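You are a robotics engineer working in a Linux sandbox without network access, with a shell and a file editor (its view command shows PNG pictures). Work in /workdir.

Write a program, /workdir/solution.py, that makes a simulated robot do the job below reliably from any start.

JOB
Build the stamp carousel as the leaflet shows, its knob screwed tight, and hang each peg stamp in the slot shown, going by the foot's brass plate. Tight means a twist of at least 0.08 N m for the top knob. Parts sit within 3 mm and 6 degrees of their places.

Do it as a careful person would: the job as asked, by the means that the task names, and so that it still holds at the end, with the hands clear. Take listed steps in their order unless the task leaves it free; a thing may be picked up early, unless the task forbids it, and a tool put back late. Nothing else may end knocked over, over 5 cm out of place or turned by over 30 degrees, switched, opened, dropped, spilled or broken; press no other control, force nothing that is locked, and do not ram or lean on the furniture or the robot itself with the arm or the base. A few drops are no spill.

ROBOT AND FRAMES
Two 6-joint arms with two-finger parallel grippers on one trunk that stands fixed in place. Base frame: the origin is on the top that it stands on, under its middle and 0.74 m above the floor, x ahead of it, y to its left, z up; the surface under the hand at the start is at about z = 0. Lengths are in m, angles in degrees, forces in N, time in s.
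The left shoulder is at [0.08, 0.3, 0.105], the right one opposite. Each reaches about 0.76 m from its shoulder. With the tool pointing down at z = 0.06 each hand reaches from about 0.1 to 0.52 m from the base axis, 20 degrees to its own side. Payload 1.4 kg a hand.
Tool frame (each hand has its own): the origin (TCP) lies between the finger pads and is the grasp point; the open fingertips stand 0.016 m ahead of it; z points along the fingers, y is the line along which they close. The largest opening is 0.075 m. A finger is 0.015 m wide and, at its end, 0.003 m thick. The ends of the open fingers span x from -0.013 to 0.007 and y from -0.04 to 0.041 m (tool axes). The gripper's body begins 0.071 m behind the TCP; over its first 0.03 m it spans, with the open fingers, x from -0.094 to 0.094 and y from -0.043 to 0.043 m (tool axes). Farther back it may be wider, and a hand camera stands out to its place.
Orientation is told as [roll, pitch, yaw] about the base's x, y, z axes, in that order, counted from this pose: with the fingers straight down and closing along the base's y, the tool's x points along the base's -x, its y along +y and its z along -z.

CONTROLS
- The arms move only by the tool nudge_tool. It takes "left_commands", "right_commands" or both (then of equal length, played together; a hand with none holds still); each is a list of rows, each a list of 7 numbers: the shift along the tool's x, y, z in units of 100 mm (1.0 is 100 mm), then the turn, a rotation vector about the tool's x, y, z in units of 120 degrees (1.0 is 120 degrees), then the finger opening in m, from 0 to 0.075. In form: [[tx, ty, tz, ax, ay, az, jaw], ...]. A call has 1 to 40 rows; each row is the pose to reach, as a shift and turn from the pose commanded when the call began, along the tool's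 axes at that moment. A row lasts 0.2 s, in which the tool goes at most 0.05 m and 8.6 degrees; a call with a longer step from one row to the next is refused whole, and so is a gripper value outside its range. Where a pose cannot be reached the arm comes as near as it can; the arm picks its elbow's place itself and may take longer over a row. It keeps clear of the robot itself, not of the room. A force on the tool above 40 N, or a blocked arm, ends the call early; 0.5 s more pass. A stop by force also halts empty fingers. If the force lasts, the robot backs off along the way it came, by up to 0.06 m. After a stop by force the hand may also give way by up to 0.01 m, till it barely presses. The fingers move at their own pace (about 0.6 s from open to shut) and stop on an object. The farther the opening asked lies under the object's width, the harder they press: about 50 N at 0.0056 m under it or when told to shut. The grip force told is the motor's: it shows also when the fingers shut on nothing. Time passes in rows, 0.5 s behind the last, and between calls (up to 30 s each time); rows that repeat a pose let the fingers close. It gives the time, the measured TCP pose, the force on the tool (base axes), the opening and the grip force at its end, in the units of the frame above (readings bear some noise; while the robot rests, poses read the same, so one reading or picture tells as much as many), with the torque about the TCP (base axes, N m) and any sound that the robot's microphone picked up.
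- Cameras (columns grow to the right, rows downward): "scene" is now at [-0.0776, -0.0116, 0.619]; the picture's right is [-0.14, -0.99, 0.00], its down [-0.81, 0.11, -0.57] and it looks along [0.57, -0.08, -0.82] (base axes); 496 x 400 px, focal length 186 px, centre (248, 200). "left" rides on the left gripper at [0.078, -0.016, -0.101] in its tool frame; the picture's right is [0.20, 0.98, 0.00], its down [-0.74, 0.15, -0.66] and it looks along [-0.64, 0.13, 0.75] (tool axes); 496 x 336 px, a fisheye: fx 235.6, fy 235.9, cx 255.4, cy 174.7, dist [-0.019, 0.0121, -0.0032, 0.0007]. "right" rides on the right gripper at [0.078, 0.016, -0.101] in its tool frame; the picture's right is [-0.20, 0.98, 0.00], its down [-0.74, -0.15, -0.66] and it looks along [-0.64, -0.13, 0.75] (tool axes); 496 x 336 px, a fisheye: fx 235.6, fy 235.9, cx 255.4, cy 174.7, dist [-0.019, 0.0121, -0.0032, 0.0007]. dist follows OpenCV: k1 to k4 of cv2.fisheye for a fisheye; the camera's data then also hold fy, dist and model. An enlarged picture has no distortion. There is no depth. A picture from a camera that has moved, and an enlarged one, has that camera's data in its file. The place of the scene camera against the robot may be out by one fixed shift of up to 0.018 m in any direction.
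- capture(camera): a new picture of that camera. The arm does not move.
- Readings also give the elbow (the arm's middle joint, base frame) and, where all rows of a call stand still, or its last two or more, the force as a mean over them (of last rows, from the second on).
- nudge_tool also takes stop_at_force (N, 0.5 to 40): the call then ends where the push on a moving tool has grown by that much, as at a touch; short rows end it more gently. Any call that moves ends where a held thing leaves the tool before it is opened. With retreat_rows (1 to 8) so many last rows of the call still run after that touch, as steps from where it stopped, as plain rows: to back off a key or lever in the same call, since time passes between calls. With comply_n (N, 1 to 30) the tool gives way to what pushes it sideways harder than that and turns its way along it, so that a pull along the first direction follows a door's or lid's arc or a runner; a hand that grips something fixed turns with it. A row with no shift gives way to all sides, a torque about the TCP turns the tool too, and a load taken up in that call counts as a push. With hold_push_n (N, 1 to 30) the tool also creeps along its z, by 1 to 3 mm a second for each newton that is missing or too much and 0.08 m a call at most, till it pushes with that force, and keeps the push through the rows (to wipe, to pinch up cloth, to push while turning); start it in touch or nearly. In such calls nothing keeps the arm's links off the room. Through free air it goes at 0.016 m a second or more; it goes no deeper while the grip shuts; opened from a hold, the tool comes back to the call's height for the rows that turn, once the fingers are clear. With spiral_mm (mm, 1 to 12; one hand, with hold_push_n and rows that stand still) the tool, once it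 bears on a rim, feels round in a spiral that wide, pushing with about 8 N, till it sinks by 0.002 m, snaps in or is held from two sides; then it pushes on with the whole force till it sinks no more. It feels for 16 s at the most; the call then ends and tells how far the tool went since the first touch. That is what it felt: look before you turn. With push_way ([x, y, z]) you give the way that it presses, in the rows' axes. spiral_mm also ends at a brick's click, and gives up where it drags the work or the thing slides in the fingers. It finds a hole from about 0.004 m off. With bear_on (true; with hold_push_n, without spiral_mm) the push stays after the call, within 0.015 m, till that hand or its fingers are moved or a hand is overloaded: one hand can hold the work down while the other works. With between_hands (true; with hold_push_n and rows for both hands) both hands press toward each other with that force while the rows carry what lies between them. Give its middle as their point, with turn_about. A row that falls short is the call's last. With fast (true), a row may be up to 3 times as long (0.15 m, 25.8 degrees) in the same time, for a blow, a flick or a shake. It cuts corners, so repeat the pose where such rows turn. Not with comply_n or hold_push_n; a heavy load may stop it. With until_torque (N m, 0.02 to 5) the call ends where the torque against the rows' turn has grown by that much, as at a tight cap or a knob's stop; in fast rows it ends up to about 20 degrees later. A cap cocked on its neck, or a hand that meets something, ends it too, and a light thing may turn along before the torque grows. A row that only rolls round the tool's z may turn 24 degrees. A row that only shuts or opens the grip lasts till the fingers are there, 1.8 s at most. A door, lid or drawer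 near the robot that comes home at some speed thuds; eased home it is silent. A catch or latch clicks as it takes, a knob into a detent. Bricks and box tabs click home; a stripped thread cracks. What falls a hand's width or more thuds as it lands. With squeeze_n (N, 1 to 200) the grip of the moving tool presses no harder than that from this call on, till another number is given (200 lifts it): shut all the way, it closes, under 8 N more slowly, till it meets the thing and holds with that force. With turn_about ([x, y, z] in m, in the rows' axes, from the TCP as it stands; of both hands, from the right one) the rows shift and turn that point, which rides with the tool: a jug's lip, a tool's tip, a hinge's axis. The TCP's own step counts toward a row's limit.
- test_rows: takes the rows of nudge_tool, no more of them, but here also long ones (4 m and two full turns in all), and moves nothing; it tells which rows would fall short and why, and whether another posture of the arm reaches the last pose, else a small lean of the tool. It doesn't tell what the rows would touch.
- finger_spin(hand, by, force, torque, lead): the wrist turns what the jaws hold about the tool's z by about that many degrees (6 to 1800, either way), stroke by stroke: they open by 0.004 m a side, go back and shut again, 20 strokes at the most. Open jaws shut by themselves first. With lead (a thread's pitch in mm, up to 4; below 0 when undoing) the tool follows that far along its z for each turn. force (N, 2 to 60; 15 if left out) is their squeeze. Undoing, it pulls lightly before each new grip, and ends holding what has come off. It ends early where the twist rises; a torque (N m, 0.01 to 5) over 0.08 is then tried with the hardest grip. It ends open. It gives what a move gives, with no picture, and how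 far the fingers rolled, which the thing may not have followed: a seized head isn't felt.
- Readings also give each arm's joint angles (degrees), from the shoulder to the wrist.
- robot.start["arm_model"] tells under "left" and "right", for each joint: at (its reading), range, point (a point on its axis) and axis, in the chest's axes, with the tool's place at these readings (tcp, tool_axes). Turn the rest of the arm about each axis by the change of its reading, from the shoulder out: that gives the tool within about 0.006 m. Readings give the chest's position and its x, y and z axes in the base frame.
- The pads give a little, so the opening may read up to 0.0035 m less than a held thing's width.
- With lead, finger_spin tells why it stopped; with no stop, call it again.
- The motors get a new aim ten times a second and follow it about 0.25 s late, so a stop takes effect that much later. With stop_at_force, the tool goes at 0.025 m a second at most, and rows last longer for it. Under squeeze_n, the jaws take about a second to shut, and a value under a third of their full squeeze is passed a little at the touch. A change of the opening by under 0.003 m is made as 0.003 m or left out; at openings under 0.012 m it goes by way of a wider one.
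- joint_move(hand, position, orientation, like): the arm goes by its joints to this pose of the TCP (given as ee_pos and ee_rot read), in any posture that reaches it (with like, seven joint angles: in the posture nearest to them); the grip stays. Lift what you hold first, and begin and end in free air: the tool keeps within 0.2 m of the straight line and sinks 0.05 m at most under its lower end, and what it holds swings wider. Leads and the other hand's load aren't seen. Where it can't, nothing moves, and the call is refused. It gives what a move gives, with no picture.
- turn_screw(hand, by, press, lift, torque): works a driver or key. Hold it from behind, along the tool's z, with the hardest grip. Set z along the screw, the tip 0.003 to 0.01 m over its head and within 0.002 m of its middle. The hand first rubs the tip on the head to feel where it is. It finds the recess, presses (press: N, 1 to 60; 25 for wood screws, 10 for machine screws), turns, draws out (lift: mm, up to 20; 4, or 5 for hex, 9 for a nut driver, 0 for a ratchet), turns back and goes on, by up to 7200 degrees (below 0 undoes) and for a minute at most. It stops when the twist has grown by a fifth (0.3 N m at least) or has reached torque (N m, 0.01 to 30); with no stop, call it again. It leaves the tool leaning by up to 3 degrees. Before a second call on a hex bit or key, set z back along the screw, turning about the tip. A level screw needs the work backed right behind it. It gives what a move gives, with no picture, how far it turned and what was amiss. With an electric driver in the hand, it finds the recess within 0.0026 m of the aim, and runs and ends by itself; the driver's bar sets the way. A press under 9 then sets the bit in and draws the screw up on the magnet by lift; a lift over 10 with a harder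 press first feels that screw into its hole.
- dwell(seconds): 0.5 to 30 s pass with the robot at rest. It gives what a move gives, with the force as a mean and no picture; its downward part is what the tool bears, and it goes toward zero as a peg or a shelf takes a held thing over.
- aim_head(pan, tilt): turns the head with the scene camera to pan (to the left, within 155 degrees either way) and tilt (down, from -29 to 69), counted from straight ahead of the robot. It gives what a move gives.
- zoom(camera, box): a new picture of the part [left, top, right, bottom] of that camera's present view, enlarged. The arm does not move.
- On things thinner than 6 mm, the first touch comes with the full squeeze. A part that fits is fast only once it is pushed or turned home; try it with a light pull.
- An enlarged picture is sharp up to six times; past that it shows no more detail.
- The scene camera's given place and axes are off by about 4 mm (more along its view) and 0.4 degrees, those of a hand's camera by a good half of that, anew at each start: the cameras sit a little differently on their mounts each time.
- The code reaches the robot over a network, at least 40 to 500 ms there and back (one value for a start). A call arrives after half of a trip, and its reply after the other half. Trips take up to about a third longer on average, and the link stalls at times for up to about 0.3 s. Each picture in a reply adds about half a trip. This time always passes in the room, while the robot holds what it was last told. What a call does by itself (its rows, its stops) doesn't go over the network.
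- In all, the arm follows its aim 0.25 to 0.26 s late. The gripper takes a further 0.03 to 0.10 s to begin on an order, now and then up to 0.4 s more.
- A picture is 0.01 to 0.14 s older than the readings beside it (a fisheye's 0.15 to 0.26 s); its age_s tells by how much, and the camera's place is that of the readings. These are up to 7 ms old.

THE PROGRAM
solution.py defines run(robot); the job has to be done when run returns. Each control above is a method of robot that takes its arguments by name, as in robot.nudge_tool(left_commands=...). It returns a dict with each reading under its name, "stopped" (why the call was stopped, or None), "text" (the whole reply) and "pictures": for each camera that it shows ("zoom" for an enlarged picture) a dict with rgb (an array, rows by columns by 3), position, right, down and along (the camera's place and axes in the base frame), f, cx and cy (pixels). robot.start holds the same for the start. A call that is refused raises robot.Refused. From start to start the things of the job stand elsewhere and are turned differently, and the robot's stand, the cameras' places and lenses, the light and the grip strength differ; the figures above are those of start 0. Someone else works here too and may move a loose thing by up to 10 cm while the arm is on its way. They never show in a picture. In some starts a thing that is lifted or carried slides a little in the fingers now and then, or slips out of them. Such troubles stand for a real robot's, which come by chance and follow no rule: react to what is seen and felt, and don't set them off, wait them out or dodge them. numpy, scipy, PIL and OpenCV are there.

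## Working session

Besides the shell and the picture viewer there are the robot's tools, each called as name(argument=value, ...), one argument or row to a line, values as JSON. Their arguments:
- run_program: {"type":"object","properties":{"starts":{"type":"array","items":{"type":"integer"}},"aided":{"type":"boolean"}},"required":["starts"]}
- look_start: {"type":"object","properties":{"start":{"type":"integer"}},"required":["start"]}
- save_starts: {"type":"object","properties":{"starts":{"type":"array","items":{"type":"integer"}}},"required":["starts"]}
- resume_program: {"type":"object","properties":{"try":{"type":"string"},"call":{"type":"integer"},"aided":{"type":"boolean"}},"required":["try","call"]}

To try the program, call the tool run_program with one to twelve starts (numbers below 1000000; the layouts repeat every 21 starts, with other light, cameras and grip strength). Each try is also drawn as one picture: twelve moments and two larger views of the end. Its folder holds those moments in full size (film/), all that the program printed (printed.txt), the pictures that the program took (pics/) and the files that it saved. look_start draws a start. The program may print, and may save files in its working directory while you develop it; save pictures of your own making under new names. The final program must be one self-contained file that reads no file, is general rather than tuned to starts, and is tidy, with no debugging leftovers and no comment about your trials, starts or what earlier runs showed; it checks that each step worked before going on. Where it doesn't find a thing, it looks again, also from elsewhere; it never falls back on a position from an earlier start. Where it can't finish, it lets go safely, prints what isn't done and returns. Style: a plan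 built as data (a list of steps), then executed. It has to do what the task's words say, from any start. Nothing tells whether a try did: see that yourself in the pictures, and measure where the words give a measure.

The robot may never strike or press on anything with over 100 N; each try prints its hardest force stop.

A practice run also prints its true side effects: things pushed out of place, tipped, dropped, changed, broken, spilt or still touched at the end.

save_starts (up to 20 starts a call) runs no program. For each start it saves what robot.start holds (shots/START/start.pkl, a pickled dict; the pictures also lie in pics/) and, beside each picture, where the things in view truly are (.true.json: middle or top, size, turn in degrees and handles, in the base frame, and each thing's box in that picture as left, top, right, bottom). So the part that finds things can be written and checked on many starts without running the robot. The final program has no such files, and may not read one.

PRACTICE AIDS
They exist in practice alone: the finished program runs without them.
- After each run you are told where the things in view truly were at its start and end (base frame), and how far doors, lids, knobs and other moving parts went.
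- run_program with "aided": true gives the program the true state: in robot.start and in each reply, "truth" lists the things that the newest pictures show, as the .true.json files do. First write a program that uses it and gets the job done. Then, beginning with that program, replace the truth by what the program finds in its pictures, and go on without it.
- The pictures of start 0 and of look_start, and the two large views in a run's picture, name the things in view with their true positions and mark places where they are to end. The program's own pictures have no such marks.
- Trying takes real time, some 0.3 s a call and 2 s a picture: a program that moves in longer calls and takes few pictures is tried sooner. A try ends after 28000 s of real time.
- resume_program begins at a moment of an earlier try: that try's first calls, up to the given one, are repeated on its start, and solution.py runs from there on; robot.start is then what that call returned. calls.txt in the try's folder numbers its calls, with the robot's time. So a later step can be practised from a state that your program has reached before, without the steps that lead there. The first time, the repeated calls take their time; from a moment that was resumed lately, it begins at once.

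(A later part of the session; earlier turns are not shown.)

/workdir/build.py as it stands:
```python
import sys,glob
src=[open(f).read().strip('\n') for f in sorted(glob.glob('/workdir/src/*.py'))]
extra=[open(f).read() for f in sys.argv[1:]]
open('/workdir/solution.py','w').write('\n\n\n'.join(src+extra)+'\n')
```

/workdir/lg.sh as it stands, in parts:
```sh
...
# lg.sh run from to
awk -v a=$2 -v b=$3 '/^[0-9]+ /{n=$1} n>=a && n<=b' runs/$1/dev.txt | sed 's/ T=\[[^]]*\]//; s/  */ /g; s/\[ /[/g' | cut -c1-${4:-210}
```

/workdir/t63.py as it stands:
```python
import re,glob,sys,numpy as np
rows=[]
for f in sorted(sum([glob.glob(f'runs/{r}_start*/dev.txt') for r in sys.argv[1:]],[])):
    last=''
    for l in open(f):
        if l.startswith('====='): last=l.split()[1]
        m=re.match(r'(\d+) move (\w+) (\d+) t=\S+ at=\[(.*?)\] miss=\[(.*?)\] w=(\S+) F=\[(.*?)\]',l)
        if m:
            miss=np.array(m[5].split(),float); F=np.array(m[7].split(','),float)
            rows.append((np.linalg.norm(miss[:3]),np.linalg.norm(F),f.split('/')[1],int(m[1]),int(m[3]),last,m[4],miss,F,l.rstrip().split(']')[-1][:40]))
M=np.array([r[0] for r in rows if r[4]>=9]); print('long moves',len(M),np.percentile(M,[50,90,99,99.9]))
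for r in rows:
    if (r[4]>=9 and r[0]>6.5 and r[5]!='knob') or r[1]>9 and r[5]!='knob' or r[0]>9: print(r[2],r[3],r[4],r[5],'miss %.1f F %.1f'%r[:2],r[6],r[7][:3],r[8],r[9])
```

```bash
cd /workdir && python3 t63.py 042 | tail -30; echo; for s in 86 90 91 92; do echo "== $s"; grep -n "PRINT\|^find\|rank" runs/042_start$s/dev.txt | sed 's/foot:0\.[0-9]* lwheel.*/(all)/' | cut -c1-210 | head -24; done
```

```text
long moves 1526 [ 1.20207973  2.54457918  4.23376471 15.86712727]
042_start87 268 11 yellow miss 7.5 F 1.0 225.1 291.4  95.9 [-2.3  6.7 -2.6] [ 0.2 -1.   0.2] 
042_start91 402 17 black miss 10.5 F 0.3 319.8 -56.  171.4 [-4.6  9.2  2. ] [-0.1  0.  -0.3] 
042_start92 144 17 green miss 25.7 F 6.2 273.1  12.7  66.4 [24.9 -6.2 -0.4] [-6.   1.2  0.9] 
042_start92 145 21 green miss 21.8 F 7.2 304.9  13.   66.1 [20.8 -6.6 -0.2] [-7.   1.7 -0.8] 

== 86
3:find scene zoom (all)
37:find scene zoom foot:0.87@[356.6 -62.1   0. ][0. 0. 1.]
632:PRINT The carousel is built.
== 90
3:find scene zoom (all)
230:find left  swheel:0.95@[164.8 -50.6   0. ][0. 0. 1.]
231:PRINT the large orange stamp: swheel not found in its place
629:PRINT The carousel is built.
== 91
3:find scene zoom (all)
342:PRINT the small wheel: swheel is not under the hand
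346:find scene zoom swheel:0.92@[202.7 -71.3   0. ][0. 0. 1.]
355:PRINT the small wheel: there is no clear way
433:PRINT the small black stamp: black has slipped out of the fingers
438:  rank black 0.88@[ 336.4 -132.     9.4][-0.  -1.  -0.1] 0.88@[ 336.4 -132.     9.4][-0.  -1.  -0.1] 0.44@[241.2 397.9  23.4][-0.   0.1  1. ]
439:find scene zoom black:0.88@[ 336.9 -108.9   10.6][-0.  -1.  -0.1]
442:  rank black 0.85@[ 336.3 -131.7    9.4][-0.  -1.  -0.1] 0.84@[ 336.3 -131.8    9.4][-0.  -1.  -0.1]
445:  rank black 1.71@[ 336.5 -132.     9.4][-0.  -1.  -0.1] 1.70@[ 336.5 -132.     9.4][-0.  -1.  -0.1]
657:PRINT The carousel is built.
== 92
3:find scene zoom (all)
142:  rank green 0.97@[278.2  31.2  26.1][0. 0. 1.] 0.46@[290.7  39.   10.4][ 0.9  0.5 -0.1]
143:find right  green:0.95@[278.1  31.2   0. ][0. 0. 1.]
144:PRINT the large green stamp: green not found in its place
148:  rank green 0.77@[278.3  31.1  26.1][0. 0. 1.]
151:  rank green 1.64@[277.9  31.1  26.1][0. 0. 1.]
160:PRINT the large green stamp: there is no way to set green aside
648:PRINT The carousel is built.
```

View /workdir/runs/042_start86/film.png

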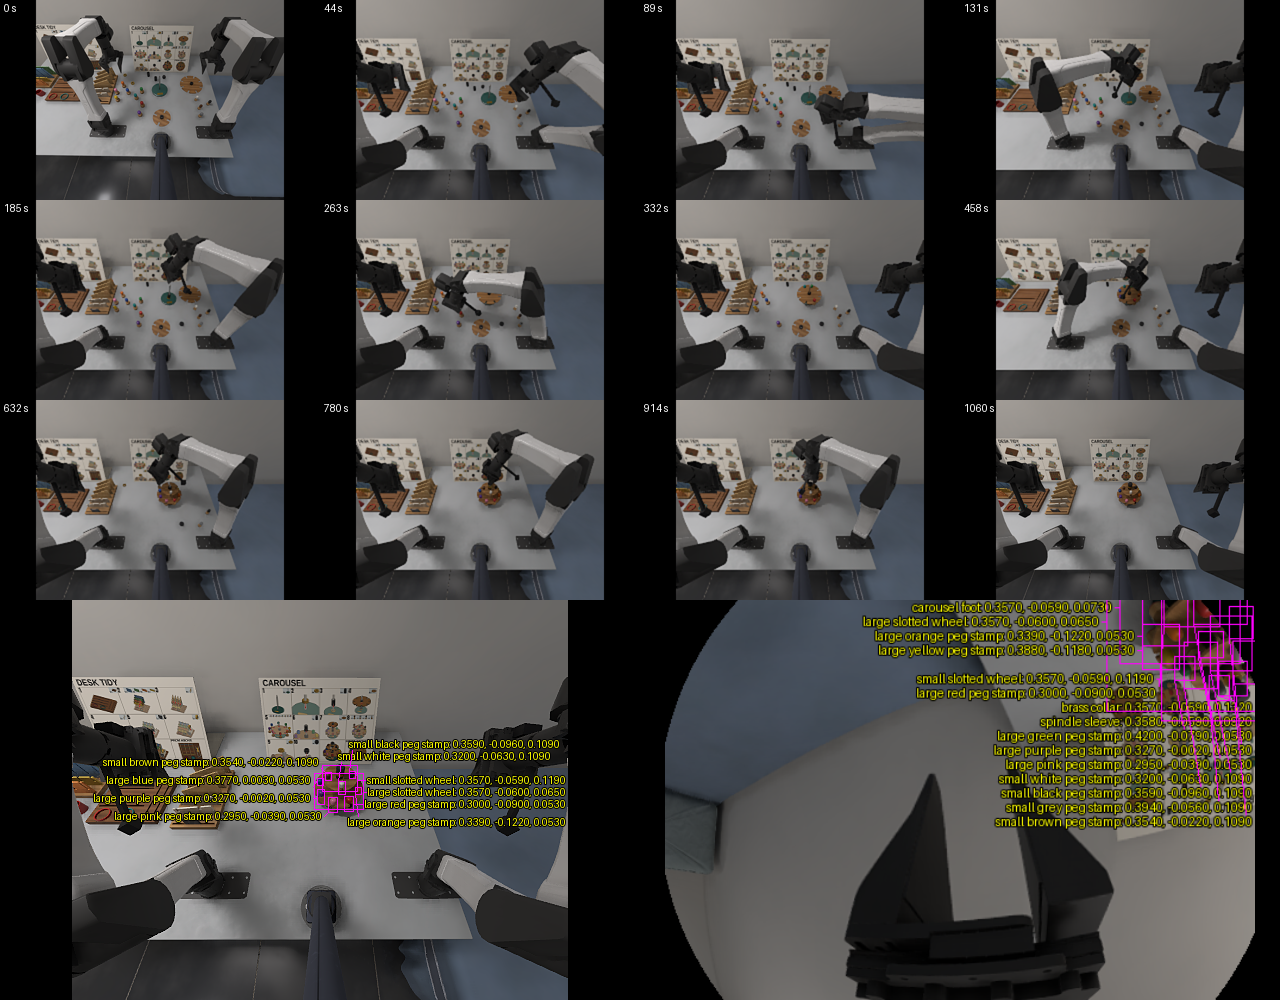

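```bash
cd /workdir && python3 build.py && wc solution.py && diff -r src src_042 && awk 'length>130' solution.py | head; grep -n "open(\|pickle\|truth\|imwrite\|\.save(\|json\|TODO\|debug\|start 0\|trial" solution.py | head -20
```

```text
  2759  17000 137993 solution.py
```

```bash
cd /workdir && ls | head -150; wc -l src/*
```

```text
T1.pkl
a.txt
b.txt
build.py
c.txt
cal.pkl
d.txt
dev.py
devlib.py
e1.py
e2.py
e3.py
e4.py
ed.py
exp1.py
exp10.py
exp11.py
exp12.py
exp13.py
exp14.py
exp15.py
exp16.py
exp17.py
exp18.py
exp2.py
exp3.py
exp4.py
exp5.py
exp6.py
exp7.py
exp8.py
exp9.py
g.py
k0.pkl
k1.pkl
kin.py
kin0.py
kin_lib.py
knobset.pkl
lg.sh
lib.py
mont.py
o.png
o1.txt
o2.png
o2.txt
ov.sh
p37.py
p38.py
p39.py
p40.py
p41.py
p42.py
p43.py
p44.py
p45.py
p46.py
pics
plate.pkl
pts.pkl
ready.txt
rows.pkl
runs
sc.pkl
sc1.pkl
sc2.pkl
shots
show.py
slips.py
solution.py
src
src_028
src_030
src_032
src_036
src_037
src_039
src_040
src_042
src_old1
src_old2
src_pre
start0
sup.pkl
t1.py
t10.py
t100.py
t101.py
t11.py
t12.py
t13.py
t14.py
t15.py
t16.py
t17.py
t18.py
t19.py
t2.py
t20.py
t21.py
t22.py
t23.py
t24.py
t25.py
t26.py
t27.py
t28.py
t29.py
t3.py
t30.py
t31.py
t32.py
t33.py
t34.py
t35.py
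t36.py
t37.py
t38.py
t39.py
t4.py
t40.py
t41.py
t42.py
t43.py
t44.py
t45.py
t46.py
t47.py
t48.py
t49.py
t5.py
t50.py
t51.py
t52.py
t53.py
t54.py
t55.py
t56.py
t57.py
t58.py
t59.py
t6.py
t60.py
t61.py
t62.py
t63.py
t64.py
t65.py
t66.py
   129 src/a_geom.py
   135 src/b_shapes.py
   198 src/c_view.py
    80 src/d_match.py
   204 src/e_belief.py
   142 src/f_arm.py
   254 src/g_world.py
   159 src/h_find.py
   198 src/i_space.py
   315 src/j_grips.py
   142 src/k_moves.py
   158 src/l_look.py
   346 src/m_work.py
   281 src/n_plan.py
  2741 total
```

run_program(
  starts=[93,94,95,96,97,98,99,100,101,102,103,104],
)

```text
start 93: the program ran to its end; ended at 1177 s after 617 calls; force stops 0; side effects: none; picture: runs/043_start93/film.png
truly, at the start (base frame, m): carousel foot middle [0.356, 0.018, 0.073], turned -83.0 degrees; brass collar middle [0.43, 0.275, 0.004], turned 162.0 degrees; spindle sleeve middle [0.487, 0.062, 0.018], turned -152.0 degrees; large slotted wheel middle [0.41, -0.208, 0.009], turned -87.0 degrees; spindle sleeve middle [0.424, 0.167, 0.018], turned -180.0 degrees; small slotted wheel middle [0.162, -0.046, 0.009], turned -95.0 degrees; brass collar middle [0.48, 0.174, 0.004], turned -178.0 degrees; large red peg stamp middle [0.212, 0.082, 0.027], turned -160.0 degrees; large orange peg stamp middle [0.372, 0.237, 0.027], turned 169.0 degrees; large yellow peg stamp middle [0.183, 0.301, 0.027], turned 166.0 degrees; large green peg stamp middle [0.373, 0.123, 0.027], turned -170.0 degrees; large teal peg stamp middle [0.26, 0.082, 0.027], turned -174.0 degrees; large blue peg stamp middle [0.233, 0.145, 0.027], turned -168.0 degrees; large purple peg stamp middle [0.29, 0.138, 0.027], turned 172.0 degrees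; large pink peg stamp middle [0.263, 0.194, 0.027], turned 172.0 degrees; small white peg stamp middle [0.272, -0.158, 0.024], turned -165.0 degrees
truly, at the end (base frame, m): carousel foot middle [0.356, 0.018, 0.073], turned -83.0 degrees; brass collar middle [0.355, 0.019, 0.132], turned 120.0 degrees; large slotted wheel middle [0.356, 0.018, 0.065], turned 9.0 degrees; spindle sleeve middle [0.355, 0.018, 0.092], turned 155.0 degrees; small slotted wheel middle [0.355, 0.018, 0.119], turned -83.0 degrees; large red peg stamp middle [0.3, -0.016, 0.053], turned 160.0 degrees; large orange peg stamp middle [0.341, -0.045, 0.053], turned 95.0 degrees; large yellow peg stamp middle [0.389, -0.037, 0.053], turned 87.0 degrees; large green peg stamp middle [0.419, 0.004, 0.053], turned -74.0 degrees; large blue peg stamp middle [0.371, 0.082, 0.053], turned 138.0 degrees; large purple peg stamp middle [0.321, 0.074, 0.053], turned 144.0 degrees; large pink peg stamp middle [0.292, 0.035, 0.053], turned -172.0 degrees; small white peg stamp middle [0.318, 0.014, 0.109], turned 173.0 degrees; small black peg stamp middle [0.359, -0.019, 0.109], turned -87.0 degrees; small grey peg stamp middle [0.392, 0.023, 0.109], turned -117.0 degrees; small brown peg stamp middle [0.35, 0.056, 0.109], turned 150.0 degrees
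the lower collar: collar2 has slipped out of the fingers
the large wheel: lwheel has slipped out of the fingers
The carousel is built.

start 94: the program ran to its end; ended at 1336 s after 682 calls; force stops 0; side effects: none; picture: runs/043_start94/film.png
truly, at the start (base frame, m): carousel foot middle [0.316, 0.014, 0.073], turned -82.0 degrees; brass collar middle [0.471, 0.193, 0.004], turned -172.0 degrees; spindle sleeve middle [0.394, 0.187, 0.018], turned -172.0 degrees; large slotted wheel middle [0.418, -0.178, 0.009], turned -86.0 degrees; spindle sleeve middle [0.346, 0.189, 0.018], turned -179.0 degrees; small slotted wheel middle [0.169, -0.058, 0.009], turned -108.0 degrees; brass collar middle [0.423, 0.237, 0.004], turned -153.0 degrees; large red peg stamp middle [0.154, 0.118, 0.027], turned 177.0 degrees; large orange peg stamp middle [0.336, 0.234, 0.027], turned -174.0 degrees; large yellow peg stamp middle [0.173, 0.215, 0.027], turned -163.0 degrees; large green peg stamp middle [0.358, 0.13, 0.027], turned 149.0 degrees; large teal peg stamp middle [0.252, 0.115, 0.027], turned -156.0 degrees; large blue peg stamp middle [0.198, 0.057, 0.027], turned -172.0 degrees; large purple peg stamp middle [0.227, 0.251, 0.027], turned 162.0 degrees; large pink peg stamp middle [0.237, 0.171, 0.027], turned -145.0 degrees; small white peg stamp middle [0.266, -0.216, 0.024], turned 168.0 degrees
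truly, at the end (base frame, m): carousel foot middle [0.316, 0.014, 0.073], turned -82.0 degrees; large slotted wheel middle [0.316, 0.014, 0.065], turned 8.0 degrees; small slotted wheel middle [0.317, 0.014, 0.119], turned -82.0 degrees; brass collar middle [0.317, 0.013, 0.132], turned 173.0 degrees; large red peg stamp middle [0.261, -0.02, 0.053], turned 129.0 degrees; large orange peg stamp middle [0.3, -0.05, 0.053], turned 122.0 degrees; large yellow peg stamp middle [0.35, -0.043, 0.053], turned 148.0 degrees; large green peg stamp middle [0.38, -0.002, 0.053], turned 176.0 degrees; large blue peg stamp middle [0.333, 0.077, 0.053], turned 145.0 degrees; large purple peg stamp middle [0.283, 0.07, 0.053], turned 93.0 degrees; large pink peg stamp middle [0.253, 0.03, 0.053], turned -130.0 degrees; small white peg stamp middle [0.28, 0.008, 0.109], turned 168.0 degrees; small black peg stamp middle [0.321, -0.024, 0.109], turned -104.0 degrees; small grey peg stamp middle [0.354, 0.018, 0.109], turned -146.0 degrees; small brown peg stamp middle [0.312, 0.051, 0.109], turned -91.0 degrees; top knob middle [0.316, 0.014, 0.148], turned -168.0 degrees
making room: knob has slipped out of the fingers
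the large wheel: knob not found in its place
the large wheel: knob not found in its place
the large teal stamp: knob not found in its place
the large teal stamp: there is no clear way
the large teal stamp: teal is not seen in the fingers
the large teal stamp: teal not found in its place
The carousel is built.

start 95: the program ran to its end; ended at 970 s after 564 calls; force stops 0; side effects: none; picture: runs/043_start95/film.png
truly, at the start (base frame, m): carousel foot middle [0.324, 0.019, 0.073], turned -85.0 degrees; brass collar middle [0.486, 0.295, 0.004], turned -159.0 degrees; spindle sleeve middle [0.395, 0.214, 0.018], turned 167.0 degrees; large slotted wheel middle [0.415, -0.18, 0.009], turned -91.0 degrees; spindle sleeve middle [0.445, 0.147, 0.018], turned 175.0 degrees; small slotted wheel middle [0.179, -0.018, 0.009], turned -89.0 degrees; brass collar middle [0.468, 0.217, 0.004], turned 171.0 degrees; large red peg stamp middle [0.185, 0.128, 0.027], turned 177.0 degrees; large orange peg stamp middle [0.264, 0.179, 0.027], turned -173.0 degrees; large yellow peg stamp middle [0.198, 0.245, 0.027], turned -154.0 degrees; large green peg stamp middle [0.343, 0.138, 0.027], turned -176.0 degrees; large teal peg stamp middle [0.268, 0.133, 0.027], turned -170.0 degrees; large blue peg stamp middle [0.317, 0.206, 0.027], turned -171.0 degrees; large purple peg stamp middle [0.135, 0.199, 0.027], turned 163.0 degrees; large pink peg stamp middle [0.39, 0.282, 0.027], turned 176.0 degrees; small white peg stamp middle [0.296, -0.174, 0.024], turned 149.0 degrees
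truly, at the end (base frame, m): carousel foot middle [0.324, 0.018, 0.073], turned -85.0 degrees; brass collar middle [0.324, 0.018, 0.132], turned 125.0 degrees; large slotted wheel middle [0.324, 0.018, 0.065], turned -85.0 degrees; small slotted wheel middle [0.324, 0.018, 0.119], turned -85.0 degrees; large red peg stamp middle [0.267, -0.012, 0.053], turned 134.0 degrees; large orange peg stamp middle [0.305, -0.044, 0.053], turned 129.0 degrees; large yellow peg stamp middle [0.355, -0.04, 0.053], turned 144.0 degrees; large green peg stamp middle [0.387, -0.001, 0.053], turned -154.0 degrees; large teal peg stamp middle [0.382, 0.048, 0.053], turned -93.0 degrees; large blue peg stamp middle [0.344, 0.081, 0.053], turned 101.0 degrees; large purple peg stamp middle [0.294, 0.076, 0.053], turned 131.0 degrees; large pink peg stamp middle [0.262, 0.038, 0.053], turned 149.0 degrees; small white peg stamp middle [0.287, 0.014, 0.109], turned 124.0 degrees; small black peg stamp middle [0.327, -0.019, 0.109], turned -89.0 degrees; small grey peg stamp middle [0.361, 0.021, 0.109], turned 48.0 degrees; small brown peg stamp middle [0.321, 0.055, 0.109], turned -64.0 degrees
The carousel is built.

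start 96: the program ran to its end; ended at 1063 s after 542 calls; force stops 0; side effects: none; picture: runs/043_start96/film.png
truly, at the start (base frame, m): carousel foot middle [0.31, 0.017, 0.073], turned -104.0 degrees; brass collar middle [0.466, 0.282, 0.004], turned 157.0 degrees; spindle sleeve middle [0.43, 0.189, 0.018], turned 156.0 degrees; large slotted wheel middle [0.424, -0.181, 0.009], turned -87.0 degrees; spindle sleeve middle [0.42, 0.088, 0.018], turned 177.0 degrees; small slotted wheel middle [0.214, -0.132, 0.009], turned -98.0 degrees; brass collar middle [0.383, 0.238, 0.004], turned 177.0 degrees; large red peg stamp middle [0.184, 0.113, 0.027], turned 159.0 degrees; large orange peg stamp middle [0.274, 0.181, 0.027], turned 164.0 degrees; large yellow peg stamp middle [0.158, 0.264, 0.027], turned -145.0 degrees; large green peg stamp middle [0.338, 0.126, 0.027], turned -168.0 degrees; large teal peg stamp middle [0.173, 0.047, 0.027], turned 176.0 degrees; large blue peg stamp middle [0.352, 0.189, 0.027], turned 177.0 degrees; large purple peg stamp middle [0.212, 0.192, 0.027], turned 169.0 degrees; large pink peg stamp middle [0.297, 0.294, 0.027], turned -162.0 degrees; small white peg stamp middle [0.267, -0.233, 0.024], turned -173.0 degrees
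truly, at the end (base frame, m): carousel foot middle [0.31, 0.017, 0.073], turned -104.0 degrees; brass collar middle [0.311, 0.017, 0.132], turned 103.0 degrees; large slotted wheel middle [0.31, 0.017, 0.065], turned -13.0 degrees; small slotted wheel middle [0.31, 0.017, 0.119], turned -104.0 degrees; large red peg stamp middle [0.246, 0.007, 0.053], turned -132.0 degrees; large orange peg stamp middle [0.272, -0.036, 0.053], turned 88.0 degrees; large yellow peg stamp middle [0.321, -0.047, 0.053], turned 125.0 degrees; large green peg stamp middle [0.363, -0.021, 0.053], turned -114.0 degrees; large teal peg stamp middle [0.375, 0.027, 0.053], turned -145.0 degrees; large blue peg stamp middle [0.349, 0.07, 0.053], turned 92.0 degrees; large purple peg stamp middle [0.3, 0.082, 0.053], turned 99.0 degrees; large pink peg stamp middle [0.257, 0.055, 0.053], turned 83.0 degrees; small white peg stamp middle [0.274, 0.025, 0.109], turned -177.0 degrees; small black peg stamp middle [0.301, -0.02, 0.109], turned -94.0 degrees; small grey peg stamp middle [0.346, 0.008, 0.109], turned -179.0 degrees; small brown peg stamp middle [0.32, 0.053, 0.109], turned -131.0 degrees
The carousel is built.

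start 97: the program ran to its end; ended at 1044 s after 580 calls; force stops 0; side effects: none; picture: runs/043_start97/film.png
truly, at the start (base frame, m): carousel foot middle [0.365, 0.01, 0.073], turned -91.0 degrees; brass collar middle [0.408, 0.302, 0.004], turned 145.0 degrees; spindle sleeve middle [0.357, 0.135, 0.018], turned 151.0 degrees; large slotted wheel middle [0.421, -0.191, 0.009], turned -88.0 degrees; spindle sleeve middle [0.477, 0.119, 0.018], turned -168.0 degrees; small slotted wheel middle [0.162, -0.062, 0.009], turned -64.0 degrees; brass collar middle [0.481, 0.2, 0.004], turned 153.0 degrees; large red peg stamp middle [0.151, 0.072, 0.027], turned 149.0 degrees; large orange peg stamp middle [0.41, 0.212, 0.027], turned -157.0 degrees; large yellow peg stamp middle [0.142, 0.234, 0.027], turned 153.0 degrees; large green peg stamp middle [0.267, 0.047, 0.027], turned -177.0 degrees; large teal peg stamp middle [0.271, 0.137, 0.027], turned -145.0 degrees; large blue peg stamp middle [0.207, 0.133, 0.027], turned -167.0 degrees; large purple peg stamp middle [0.273, 0.208, 0.027], turned 151.0 degrees; large pink peg stamp middle [0.317, 0.295, 0.027], turned -167.0 degrees; small white peg stamp middle [0.18, -0.226, 0.024], turned -165.0 degrees
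truly, at the end (base frame, m): carousel foot middle [0.365, 0.01, 0.073], turned -92.0 degrees; brass collar middle [0.365, 0.011, 0.132], turned 48.0 degrees; large slotted wheel middle [0.365, 0.011, 0.065], turned -91.0 degrees; spindle sleeve middle [0.366, 0.011, 0.092], turned 159.0 degrees; small slotted wheel middle [0.365, 0.01, 0.119], turned -92.0 degrees; large red peg stamp middle [0.304, -0.013, 0.053], turned 91.0 degrees; large orange peg stamp middle [0.339, -0.049, 0.053], turned 138.0 degrees; large yellow peg stamp middle [0.388, -0.05, 0.053], turned 124.0 degrees; large green peg stamp middle [0.425, -0.015, 0.053], turned -171.0 degrees; large teal peg stamp middle [0.426, 0.034, 0.053], turned -114.0 degrees; large blue peg stamp middle [0.392, 0.07, 0.053], turned 139.0 degrees; large purple peg stamp middle [0.342, 0.072, 0.053], turned 112.0 degrees; large pink peg stamp middle [0.305, 0.037, 0.053], turned 88.0 degrees; small white peg stamp middle [0.327, 0.011, 0.109], turned -156.0 degrees; small black peg stamp middle [0.364, -0.027, 0.109], turned -132.0 degrees; small grey peg stamp middle [0.403, 0.009, 0.109], turned -62.0 degrees
The carousel is built.

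start 98: the program ran to its end; ended at 1082 s after 559 calls; force stops 0; side effects: none; picture: runs/043_start98/film.png
truly, at the start (base frame, m): carousel foot middle [0.335, 0.033, 0.073], turned -99.0 degrees; brass collar middle [0.497, 0.277, 0.004], turned -175.0 degrees; spindle sleeve middle [0.504, 0.073, 0.018], turned -168.0 degrees; large slotted wheel middle [0.424, -0.253, 0.009], turned -89.0 degrees; spindle sleeve middle [0.461, 0.06, 0.018], turned -143.0 degrees; small slotted wheel middle [0.159, 0.002, 0.009], turned -51.0 degrees; brass collar middle [0.49, 0.224, 0.004], turned 176.0 degrees; large red peg stamp middle [0.224, 0.125, 0.027], turned 178.0 degrees; large orange peg stamp middle [0.397, 0.211, 0.027], turned 153.0 degrees; large yellow peg stamp middle [0.173, 0.28, 0.027], turned -170.0 degrees; large green peg stamp middle [0.342, 0.134, 0.027], turned -147.0 degrees; large teal peg stamp middle [0.275, 0.143, 0.027], turned -160.0 degrees; large blue peg stamp middle [0.34, 0.225, 0.027], turned 145.0 degrees; large purple peg stamp middle [0.261, 0.228, 0.027], turned -178.0 degrees; large pink peg stamp middle [0.294, 0.296, 0.027], turned -150.0 degrees; small white peg stamp middle [0.388, -0.139, 0.024], turned -157.0 degrees
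truly, at the end (base frame, m): carousel foot middle [0.335, 0.033, 0.073], turned -99.0 degrees; brass collar middle [0.334, 0.032, 0.132], turned 132.0 degrees; large slotted wheel middle [0.335, 0.032, 0.065], turned -9.0 degrees; small slotted wheel middle [0.335, 0.033, 0.119], turned -99.0 degrees; large red peg stamp middle [0.271, 0.017, 0.053], turned 121.0 degrees; large orange peg stamp middle [0.301, -0.023, 0.053], turned 60.0 degrees; large yellow peg stamp middle [0.351, -0.031, 0.053], turned 113.0 degrees; large green peg stamp middle [0.39, -0.002, 0.053], turned -79.0 degrees; large teal peg stamp middle [0.398, 0.047, 0.053], turned -147.0 degrees; large blue peg stamp middle [0.37, 0.087, 0.053], turned -177.0 degrees; large purple peg stamp middle [0.32, 0.096, 0.053], turned 116.0 degrees; large pink peg stamp middle [0.28, 0.067, 0.053], turned 98.0 degrees; small white peg stamp middle [0.298, 0.039, 0.109], turned 174.0 degrees; small black peg stamp middle [0.328, -0.004, 0.109], turned -95.0 degrees; small grey peg stamp middle [0.371, 0.026, 0.109], turned -175.0 degrees; small brown peg stamp middle [0.341, 0.07, 0.109], turned 168.0 degrees
the lower sleeve: sleeve2 not found in its place
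The carousel is built.

start 99: the program ran to its end; ended at 975 s after 554 calls; force stops 0; side effects: none; picture: runs/043_start99/film.png
truly, at the start (base frame, m): carousel foot middle [0.337, 0.031, 0.073], turned -75.0 degrees; brass collar middle [0.497, 0.271, 0.004], turned -141.0 degrees; spindle sleeve middle [0.435, 0.173, 0.018], turned 160.0 degrees; large slotted wheel middle [0.423, -0.218, 0.009], turned -86.0 degrees; spindle sleeve middle [0.468, 0.03, 0.018], turned 143.0 degrees; small slotted wheel middle [0.147, -0.015, 0.009], turned -125.0 degrees; brass collar middle [0.402, 0.268, 0.004], turned -161.0 degrees; large red peg stamp middle [0.204, 0.129, 0.027], turned 161.0 degrees; large orange peg stamp middle [0.38, 0.216, 0.027], turned 155.0 degrees; large yellow peg stamp middle [0.188, 0.232, 0.027], turned 164.0 degrees; large green peg stamp middle [0.346, 0.134, 0.027], turned 174.0 degrees; large teal peg stamp middle [0.279, 0.143, 0.027], turned 174.0 degrees; large blue peg stamp middle [0.329, 0.229, 0.027], turned 180.0 degrees; large purple peg stamp middle [0.136, 0.203, 0.027], turned 152.0 degrees; large pink peg stamp middle [0.257, 0.283, 0.027], turned 159.0 degrees; small white peg stamp middle [0.155, -0.166, 0.024], turned 172.0 degrees
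truly, at the end (base frame, m): carousel foot middle [0.337, 0.031, 0.073], turned -75.0 degrees; brass collar middle [0.337, 0.03, 0.132], turned -174.0 degrees; spindle sleeve middle [0.338, 0.031, 0.092], turned 135.0 degrees; large slotted wheel middle [0.338, 0.03, 0.065], turned -75.0 degrees; small slotted wheel middle [0.337, 0.031, 0.119], turned -165.0 degrees; large red peg stamp middle [0.286, -0.01, 0.053], turned 126.0 degrees; large orange peg stamp middle [0.33, -0.035, 0.053], turned 97.0 degrees; large yellow peg stamp middle [0.378, -0.021, 0.053], turned 111.0 degrees; large green peg stamp middle [0.403, 0.023, 0.053], turned -95.0 degrees; large blue peg stamp middle [0.346, 0.095, 0.053], turned 102.0 degrees; large purple peg stamp middle [0.297, 0.082, 0.053], turned 119.0 degrees; large pink peg stamp middle [0.273, 0.039, 0.053], turned 141.0 degrees; small white peg stamp middle [0.301, 0.022, 0.109], turned 177.0 degrees; small black peg stamp middle [0.346, -0.006, 0.109], turned -125.0 degrees; small grey peg stamp middle [0.373, 0.039, 0.109], turned -91.0 degrees; small brown peg stamp middle [0.327, 0.066, 0.109], turned 147.0 degrees
The carousel is built.

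start 100: the program ran to its end; ended at 1092 s after 561 calls; force stops 0; side effects: none; picture: runs/043_start100/film.png
truly, at the start (base frame, m): carousel foot middle [0.328, 0.027, 0.073], turned -84.0 degrees; brass collar middle [0.518, 0.264, 0.004], turned -169.0 degrees; spindle sleeve middle [0.354, 0.193, 0.018], turned -179.0 degrees; large slotted wheel middle [0.419, -0.179, 0.009], turned -86.0 degrees; spindle sleeve middle [0.498, -0.01, 0.018], turned 155.0 degrees; small slotted wheel middle [0.199, -0.114, 0.009], turned -83.0 degrees; brass collar middle [0.492, 0.122, 0.004], turned -170.0 degrees; large red peg stamp middle [0.248, 0.193, 0.027], turned -154.0 degrees; large orange peg stamp middle [0.419, 0.209, 0.027], turned -160.0 degrees; large yellow peg stamp middle [0.364, 0.241, 0.027], turned -164.0 degrees; large green peg stamp middle [0.442, 0.03, 0.027], turned 174.0 degrees; large teal peg stamp middle [0.295, 0.13, 0.027], turned 149.0 degrees; large blue peg stamp middle [0.368, 0.123, 0.027], turned 158.0 degrees; large purple peg stamp middle [0.261, 0.26, 0.027], turned -144.0 degrees; large pink peg stamp middle [0.194, 0.252, 0.027], turned -173.0 degrees; small white peg stamp middle [0.265, -0.204, 0.024], turned 165.0 degrees
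truly, at the end (base frame, m): carousel foot middle [0.328, 0.027, 0.073], turned -85.0 degrees; brass collar middle [0.328, 0.027, 0.132], turned 146.0 degrees; large slotted wheel middle [0.328, 0.027, 0.065], turned -85.0 degrees; spindle sleeve middle [0.328, 0.026, 0.092], turned 161.0 degrees; small slotted wheel middle [0.328, 0.027, 0.119], turned -85.0 degrees; large red peg stamp middle [0.27, -0.003, 0.053], turned -117.0 degrees; large orange peg stamp middle [0.309, -0.036, 0.053], turned 132.0 degrees; large yellow peg stamp middle [0.359, -0.031, 0.053], turned 152.0 degrees; large green peg stamp middle [0.391, 0.007, 0.053], turned -104.0 degrees; large teal peg stamp middle [0.386, 0.057, 0.053], turned -105.0 degrees; large blue peg stamp middle [0.348, 0.089, 0.053], turned 171.0 degrees; large purple peg stamp middle [0.298, 0.085, 0.053], turned 144.0 degrees; large pink peg stamp middle [0.266, 0.047, 0.053], turned 159.0 degrees; small white peg stamp middle [0.291, 0.023, 0.109], turned 162.0 degrees; small black peg stamp middle [0.332, -0.011, 0.109], turned -51.0 degrees; small grey peg stamp middle [0.365, 0.031, 0.109], turned -117.0 degrees
The carousel is built.

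start 101: the program ran to its end; ended at 1211 s after 564 calls; force stops 0; side effects: none; picture: runs/043_start101/film.png
truly, at the start (base frame, m): carousel foot middle [0.323, 0.032, 0.073], turned -88.0 degrees; brass collar middle [0.472, 0.147, 0.004], turned -179.0 degrees; spindle sleeve middle [0.378, 0.159, 0.018], turned 167.0 degrees; large slotted wheel middle [0.426, -0.175, 0.009], turned -90.0 degrees; spindle sleeve middle [0.491, 0.07, 0.018], turned -158.0 degrees; small slotted wheel middle [0.229, -0.133, 0.009], turned -74.0 degrees; brass collar middle [0.486, 0.214, 0.004], turned -156.0 degrees; large red peg stamp middle [0.16, 0.064, 0.027], turned 168.0 degrees; large orange peg stamp middle [0.403, 0.243, 0.027], turned 151.0 degrees; large yellow peg stamp middle [0.155, 0.285, 0.027], turned -178.0 degrees; large green peg stamp middle [0.211, 0.057, 0.027], turned -158.0 degrees; large teal peg stamp middle [0.241, 0.149, 0.027], turned 162.0 degrees; large blue peg stamp middle [0.301, 0.132, 0.027], turned 155.0 degrees; large purple peg stamp middle [0.165, 0.123, 0.027], turned 164.0 degrees; large pink peg stamp middle [0.267, 0.201, 0.027], turned 163.0 degrees; small white peg stamp middle [0.287, -0.229, 0.024], turned 174.0 degrees
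truly, at the end (base frame, m): carousel foot middle [0.323, 0.032, 0.073], turned -89.0 degrees; large slotted wheel middle [0.323, 0.032, 0.065], turned -87.0 degrees; small slotted wheel middle [0.324, 0.032, 0.119], turned -88.0 degrees; brass collar middle [0.323, 0.032, 0.132], turned 155.0 degrees; large red peg stamp middle [0.265, 0.003, 0.053], turned 123.0 degrees; large orange peg stamp middle [0.301, -0.03, 0.053], turned 70.0 degrees; large yellow peg stamp middle [0.352, -0.027, 0.053], turned 77.0 degrees; large green peg stamp middle [0.385, 0.01, 0.053], turned -127.0 degrees; large teal peg stamp middle [0.382, 0.06, 0.053], turned -163.0 degrees; large blue peg stamp middle [0.345, 0.093, 0.053], turned 135.0 degrees; large purple peg stamp middle [0.295, 0.09, 0.053], turned 140.0 degrees; large pink peg stamp middle [0.262, 0.053, 0.053], turned 163.0 degrees; small white peg stamp middle [0.286, 0.031, 0.109], turned 166.0 degrees; small black peg stamp middle [0.324, -0.005, 0.109], turned 104.0 degrees; small grey peg stamp middle [0.361, 0.033, 0.109], turned 8.0 degrees; small brown peg stamp middle [0.322, 0.069, 0.109], turned -162.0 degrees
The carousel is built.

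start 102: the program ran to its end; ended at 909 s after 531 calls; force stops 0; side effects: rack small grey is still touched; picture: runs/043_start102/film.png
truly, at the start (base frame, m): carousel foot middle [0.313, 0.013, 0.073], turned -85.0 degrees; brass collar middle [0.397, 0.287, 0.004], turned 174.0 degrees; spindle sleeve middle [0.431, 0.19, 0.018], turned 171.0 degrees; large slotted wheel middle [0.417, -0.216, 0.009], turned -100.0 degrees; spindle sleeve middle [0.484, 0.068, 0.018], turned 149.0 degrees; small slotted wheel middle [0.153, -0.064, 0.009], turned -109.0 degrees; brass collar middle [0.483, 0.166, 0.004], turned -161.0 degrees; large red peg stamp middle [0.164, 0.092, 0.027], turned -151.0 degrees; large orange peg stamp middle [0.377, 0.219, 0.027], turned -179.0 degrees; large yellow peg stamp middle [0.189, 0.291, 0.027], turned 168.0 degrees; large green peg stamp middle [0.331, 0.119, 0.027], turned 161.0 degrees; large teal peg stamp middle [0.179, 0.039, 0.027], turned -161.0 degrees; large blue peg stamp middle [0.265, 0.13, 0.027], turned 164.0 degrees; large purple peg stamp middle [0.214, 0.211, 0.027], turned 148.0 degrees; large pink peg stamp middle [0.468, 0.249, 0.027], turned 154.0 degrees; small white peg stamp middle [0.287, -0.235, 0.024], turned 170.0 degrees
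truly, at the end (base frame, m): carousel foot middle [0.313, 0.013, 0.073], turned -85.0 degrees; brass collar middle [0.397, 0.287, 0.004], turned 174.0 degrees; large slotted wheel middle [0.313, 0.013, 0.065], turned -84.0 degrees; small slotted wheel middle [0.313, 0.013, 0.119], turned -85.0 degrees; large red peg stamp middle [0.255, -0.018, 0.053], turned 158.0 degrees; large orange peg stamp middle [0.294, -0.05, 0.053], turned 104.0 degrees; large yellow peg stamp middle [0.344, -0.044, 0.053], turned 45.0 degrees; large green peg stamp middle [0.376, -0.005, 0.053], turned -116.0 degrees; large blue peg stamp middle [0.331, 0.076, 0.053], turned 107.0 degrees; large purple peg stamp middle [0.283, 0.071, 0.053], turned 87.0 degrees; large pink peg stamp middle [0.251, 0.032, 0.053], turned 147.0 degrees; small white peg stamp middle [0.276, 0.01, 0.11], turned 155.0 degrees; small black peg stamp middle [0.316, -0.024, 0.11], turned -49.0 degrees; small grey peg stamp middle [0.278, -0.088, 0.05], turned -162.0 degrees; small brown peg stamp middle [0.309, 0.05, 0.11], turned -171.0 degrees; top knob middle [0.491, 0.022, 0.012], turned -179.0 degrees
the lower collar: collar2 has slipped out of the fingers
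the small wheel: swheel has slipped out of the fingers
the small black stamp: black has slipped out of the fingers
the small grey stamp: grey has slipped out of the fingers
the small grey stamp: there is no clear way
the small grey stamp: there is no clear way
the small grey stamp: there is no clear way
the small grey stamp: there is no clear way
the small grey stamp: there is no clear way
the small grey stamp: there is no clear way
the small grey stamp: there is no clear way
the small grey stamp: there is no clear way
the small grey stamp: there is no clear way
the small grey stamp: there is no clear way
the small grey stamp: there is no clear way
the inspection: there is no clear way
the inspection: there is no clear way
the inspection: there is no clear way
the inspection: there is no clear way
the inspection: there is no clear way
the inspection: there is no clear way
the inspection: there is no clear way
the inspection: there is no clear way
the inspection: there is no clear way
the inspection: there is no clear way
the inspection: there is no clear way
the inspection: there is no clear way
the small grey stamp: there is no clear way
the small grey stamp: there is no clear way
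the small grey stamp: there is no clear way
the small grey stamp: there is no clear way
the small grey stamp: there is no clear way
the small grey stamp: there is no clear way
the small grey stamp: there is no clear way
the small grey stamp: there is no clear way
the small grey stamp: there is no clear way
the small grey stamp: there is no clear way
the small grey stamp: there is no clear way
the small grey stamp: there is no clear way
clearing the hands: there is no clear way
clearing the hands: there is no clear way
clearing the hands: there is no clear way
clearing the hands: there is no clear way
clearing the hands: there is no clear way
clearing the hands: there is no clear way
clearing the hands: there is no clear way
clearing the hands: there is no clear way
clearing the hands: there is no clear way
clearing the hands: there is no clear way
clearing the hands: there is no clear way
clearing the hands: there is no clear way
Not done: the small grey stamp, the upper collar, the knob

start 103: the program ran to its end; ended at 1025 s after 558 calls; force stops 0; side effects: none; picture: runs/043_start103/film.png
truly, at the start (base frame, m): carousel foot middle [0.345, 0.029, 0.073], turned -99.0 degrees; brass collar middle [0.511, 0.271, 0.004], turned 177.0 degrees; spindle sleeve middle [0.301, 0.21, 0.018], turned 158.0 degrees; large slotted wheel middle [0.417, -0.196, 0.009], turned -88.0 degrees; spindle sleeve middle [0.37, 0.192, 0.018], turned -168.0 degrees; small slotted wheel middle [0.144, -0.059, 0.009], turned -100.0 degrees; brass collar middle [0.409, 0.271, 0.004], turned 165.0 degrees; large red peg stamp middle [0.202, 0.114, 0.027], turned -180.0 degrees; large orange peg stamp middle [0.354, 0.24, 0.027], turned 168.0 degrees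; large yellow peg stamp middle [0.139, 0.272, 0.027], turned 160.0 degrees; large green peg stamp middle [0.345, 0.127, 0.027], turned -170.0 degrees; large teal peg stamp middle [0.227, 0.063, 0.027], turned -153.0 degrees; large blue peg stamp middle [0.245, 0.178, 0.027], turned -176.0 degrees; large purple peg stamp middle [0.189, 0.198, 0.027], turned 159.0 degrees; large pink peg stamp middle [0.305, 0.282, 0.027], turned -169.0 degrees; small white peg stamp middle [0.27, -0.137, 0.024], turned 166.0 degrees
truly, at the end (base frame, m): carousel foot middle [0.345, 0.03, 0.073], turned -101.0 degrees; brass collar middle [0.345, 0.03, 0.132], turned 117.0 degrees; spindle sleeve middle [0.345, 0.031, 0.092], turned 136.0 degrees; large slotted wheel middle [0.345, 0.031, 0.065], turned -101.0 degrees; small slotted wheel middle [0.345, 0.031, 0.119], turned -101.0 degrees; large red peg stamp middle [0.281, 0.017, 0.053], turned 121.0 degrees; large orange peg stamp middle [0.31, -0.024, 0.053], turned 75.0 degrees; large yellow peg stamp middle [0.359, -0.033, 0.053], turned -19.0 degrees; large green peg stamp middle [0.4, -0.005, 0.053], turned -103.0 degrees; large teal peg stamp middle [0.409, 0.044, 0.053], turned -121.0 degrees; large blue peg stamp middle [0.381, 0.085, 0.053], turned 100.0 degrees; large purple peg stamp middle [0.331, 0.094, 0.053], turned 92.0 degrees; large pink peg stamp middle [0.291, 0.067, 0.053], turned 148.0 degrees; small white peg stamp middle [0.308, 0.038, 0.109], turned -145.0 degrees; small black peg stamp middle [0.337, -0.006, 0.109], turned -100.0 degrees; small grey peg stamp middle [0.381, 0.023, 0.109], turned -109.0 degrees
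The carousel is built.

start 104: the program ran to its end; ended at 1138 s after 570 calls; force stops 0; side effects: none; picture: runs/043_start104/film.png
truly, at the start (base frame, m): carousel foot middle [0.333, 0.019, 0.073], turned -100.0 degrees; brass collar middle [0.467, 0.236, 0.004], turned 173.0 degrees; spindle sleeve middle [0.397, 0.2, 0.018], turned 163.0 degrees; large slotted wheel middle [0.436, -0.226, 0.009], turned -88.0 degrees; spindle sleeve middle [0.445, 0.054, 0.018], turned -144.0 degrees; small slotted wheel middle [0.15, -0.064, 0.009], turned -71.0 degrees; brass collar middle [0.463, 0.189, 0.004], turned 171.0 degrees; large red peg stamp middle [0.229, 0.077, 0.027], turned 147.0 degrees; large orange peg stamp middle [0.407, 0.276, 0.027], turned 170.0 degrees; large yellow peg stamp middle [0.227, 0.295, 0.027], turned -167.0 degrees; large green peg stamp middle [0.351, 0.127, 0.027], turned 156.0 degrees; large teal peg stamp middle [0.234, 0.151, 0.027], turned -150.0 degrees; large blue peg stamp middle [0.316, 0.182, 0.027], turned 149.0 degrees; large purple peg stamp middle [0.297, 0.233, 0.027], turned 173.0 degrees; large pink peg stamp middle [0.244, 0.207, 0.027], turned -158.0 degrees; small white peg stamp middle [0.295, -0.191, 0.024], turned -161.0 degrees
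truly, at the end (base frame, m): carousel foot middle [0.333, 0.019, 0.073], turned -100.0 degrees; brass collar middle [0.333, 0.019, 0.132], turned 123.0 degrees; spindle sleeve middle [0.333, 0.019, 0.092], turned 134.0 degrees; large slotted wheel middle [0.333, 0.019, 0.065], turned -98.0 degrees; small slotted wheel middle [0.333, 0.019, 0.119], turned -10.0 degrees; large red peg stamp middle [0.27, 0.003, 0.053], turned 101.0 degrees; large orange peg stamp middle [0.3, -0.037, 0.053], turned 69.0 degrees; large yellow peg stamp middle [0.35, -0.044, 0.053], turned 58.0 degrees; large green peg stamp middle [0.39, -0.013, 0.053], turned -134.0 degrees; large teal peg stamp middle [0.397, 0.035, 0.053], turned -124.0 degrees; large blue peg stamp middle [0.366, 0.076, 0.053], turned 79.0 degrees; large purple peg stamp middle [0.318, 0.083, 0.053], turned 117.0 degrees; large pink peg stamp middle [0.277, 0.053, 0.053], turned -180.0 degrees; small white peg stamp middle [0.296, 0.025, 0.109], turned -179.0 degrees; small black peg stamp middle [0.327, -0.018, 0.109], turned -109.0 degrees; small grey peg stamp middle [0.371, 0.014, 0.109], turned -128.0 degrees
The carousel is built.
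```

```bash
cd /workdir && ls runs/043_start102 && tail -40 runs/043_start102/calls.txt | cut -c1-260 && cat t89.py
```

```text
calls.txt
film
film.png
pics
printed.txt
solution.py
492 800.0 s zoom
493 800.2 s zoom
494 810.8 s nudge_tool
495 810.9 s capture
496 811.3 s zoom
497 817.9 s nudge_tool
498 818.0 s capture
499 818.4 s zoom
500 824.1 s nudge_tool
501 824.2 s capture
502 826.5 s nudge_tool
503 826.6 s zoom
504 828.4 s nudge_tool
505 830.4 s nudge_tool
506 833.2 s nudge_tool
507 835.9 s nudge_tool
508 854.4 s nudge_tool
509 855.9 s nudge_tool
510 857.2 s nudge_tool
511 858.7 s nudge_tool
512 860.1 s nudge_tool
513 861.5 s nudge_tool
514 862.9 s nudge_tool
515 864.2 s nudge_tool
516 865.6 s nudge_tool
517 867.1 s nudge_tool
518 868.5 s nudge_tool
519 869.9 s nudge_tool
520 892.2 s nudge_tool
521 893.7 s nudge_tool
522 895.2 s nudge_tool
523 896.7 s nudge_tool
524 898.2 s nudge_tool
525 899.7 s nudge_tool
526 901.2 s nudge_tool
527 902.8 s nudge_tool
528 904.3 s nudge_tool
529 905.8 s nudge_tool
530 907.4 s nudge_tool
531 908.9 s nudge_tool
import sys,glob,os,json
# picture index -> call number for runs without dev logs
run=sys.argv[1]; lo,hi=int(sys.argv[2]),int(sys.argv[3])
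calls=[l.split() for l in open(f'runs/{run}/calls.txt') if l[0].isdigit()]
files=sorted((f for f in glob.glob(f'runs/{run}/pics/*.png') if not os.path.basename(f).startswith('000_')),key=lambda f:int(os.path.basename(f).split('_')[0]))
pic=[c for c in calls if c[3] in('capture','zoom')]
extra=len(files)-len(pic); print(len(files),len(pic))
print(' '.join(f'{c[0]}@{c[1]}:{os.path.basename(f)[:-4]}' for c,f in zip(pic,files[extra:]) if lo<=float(c[1])<=hi))
```

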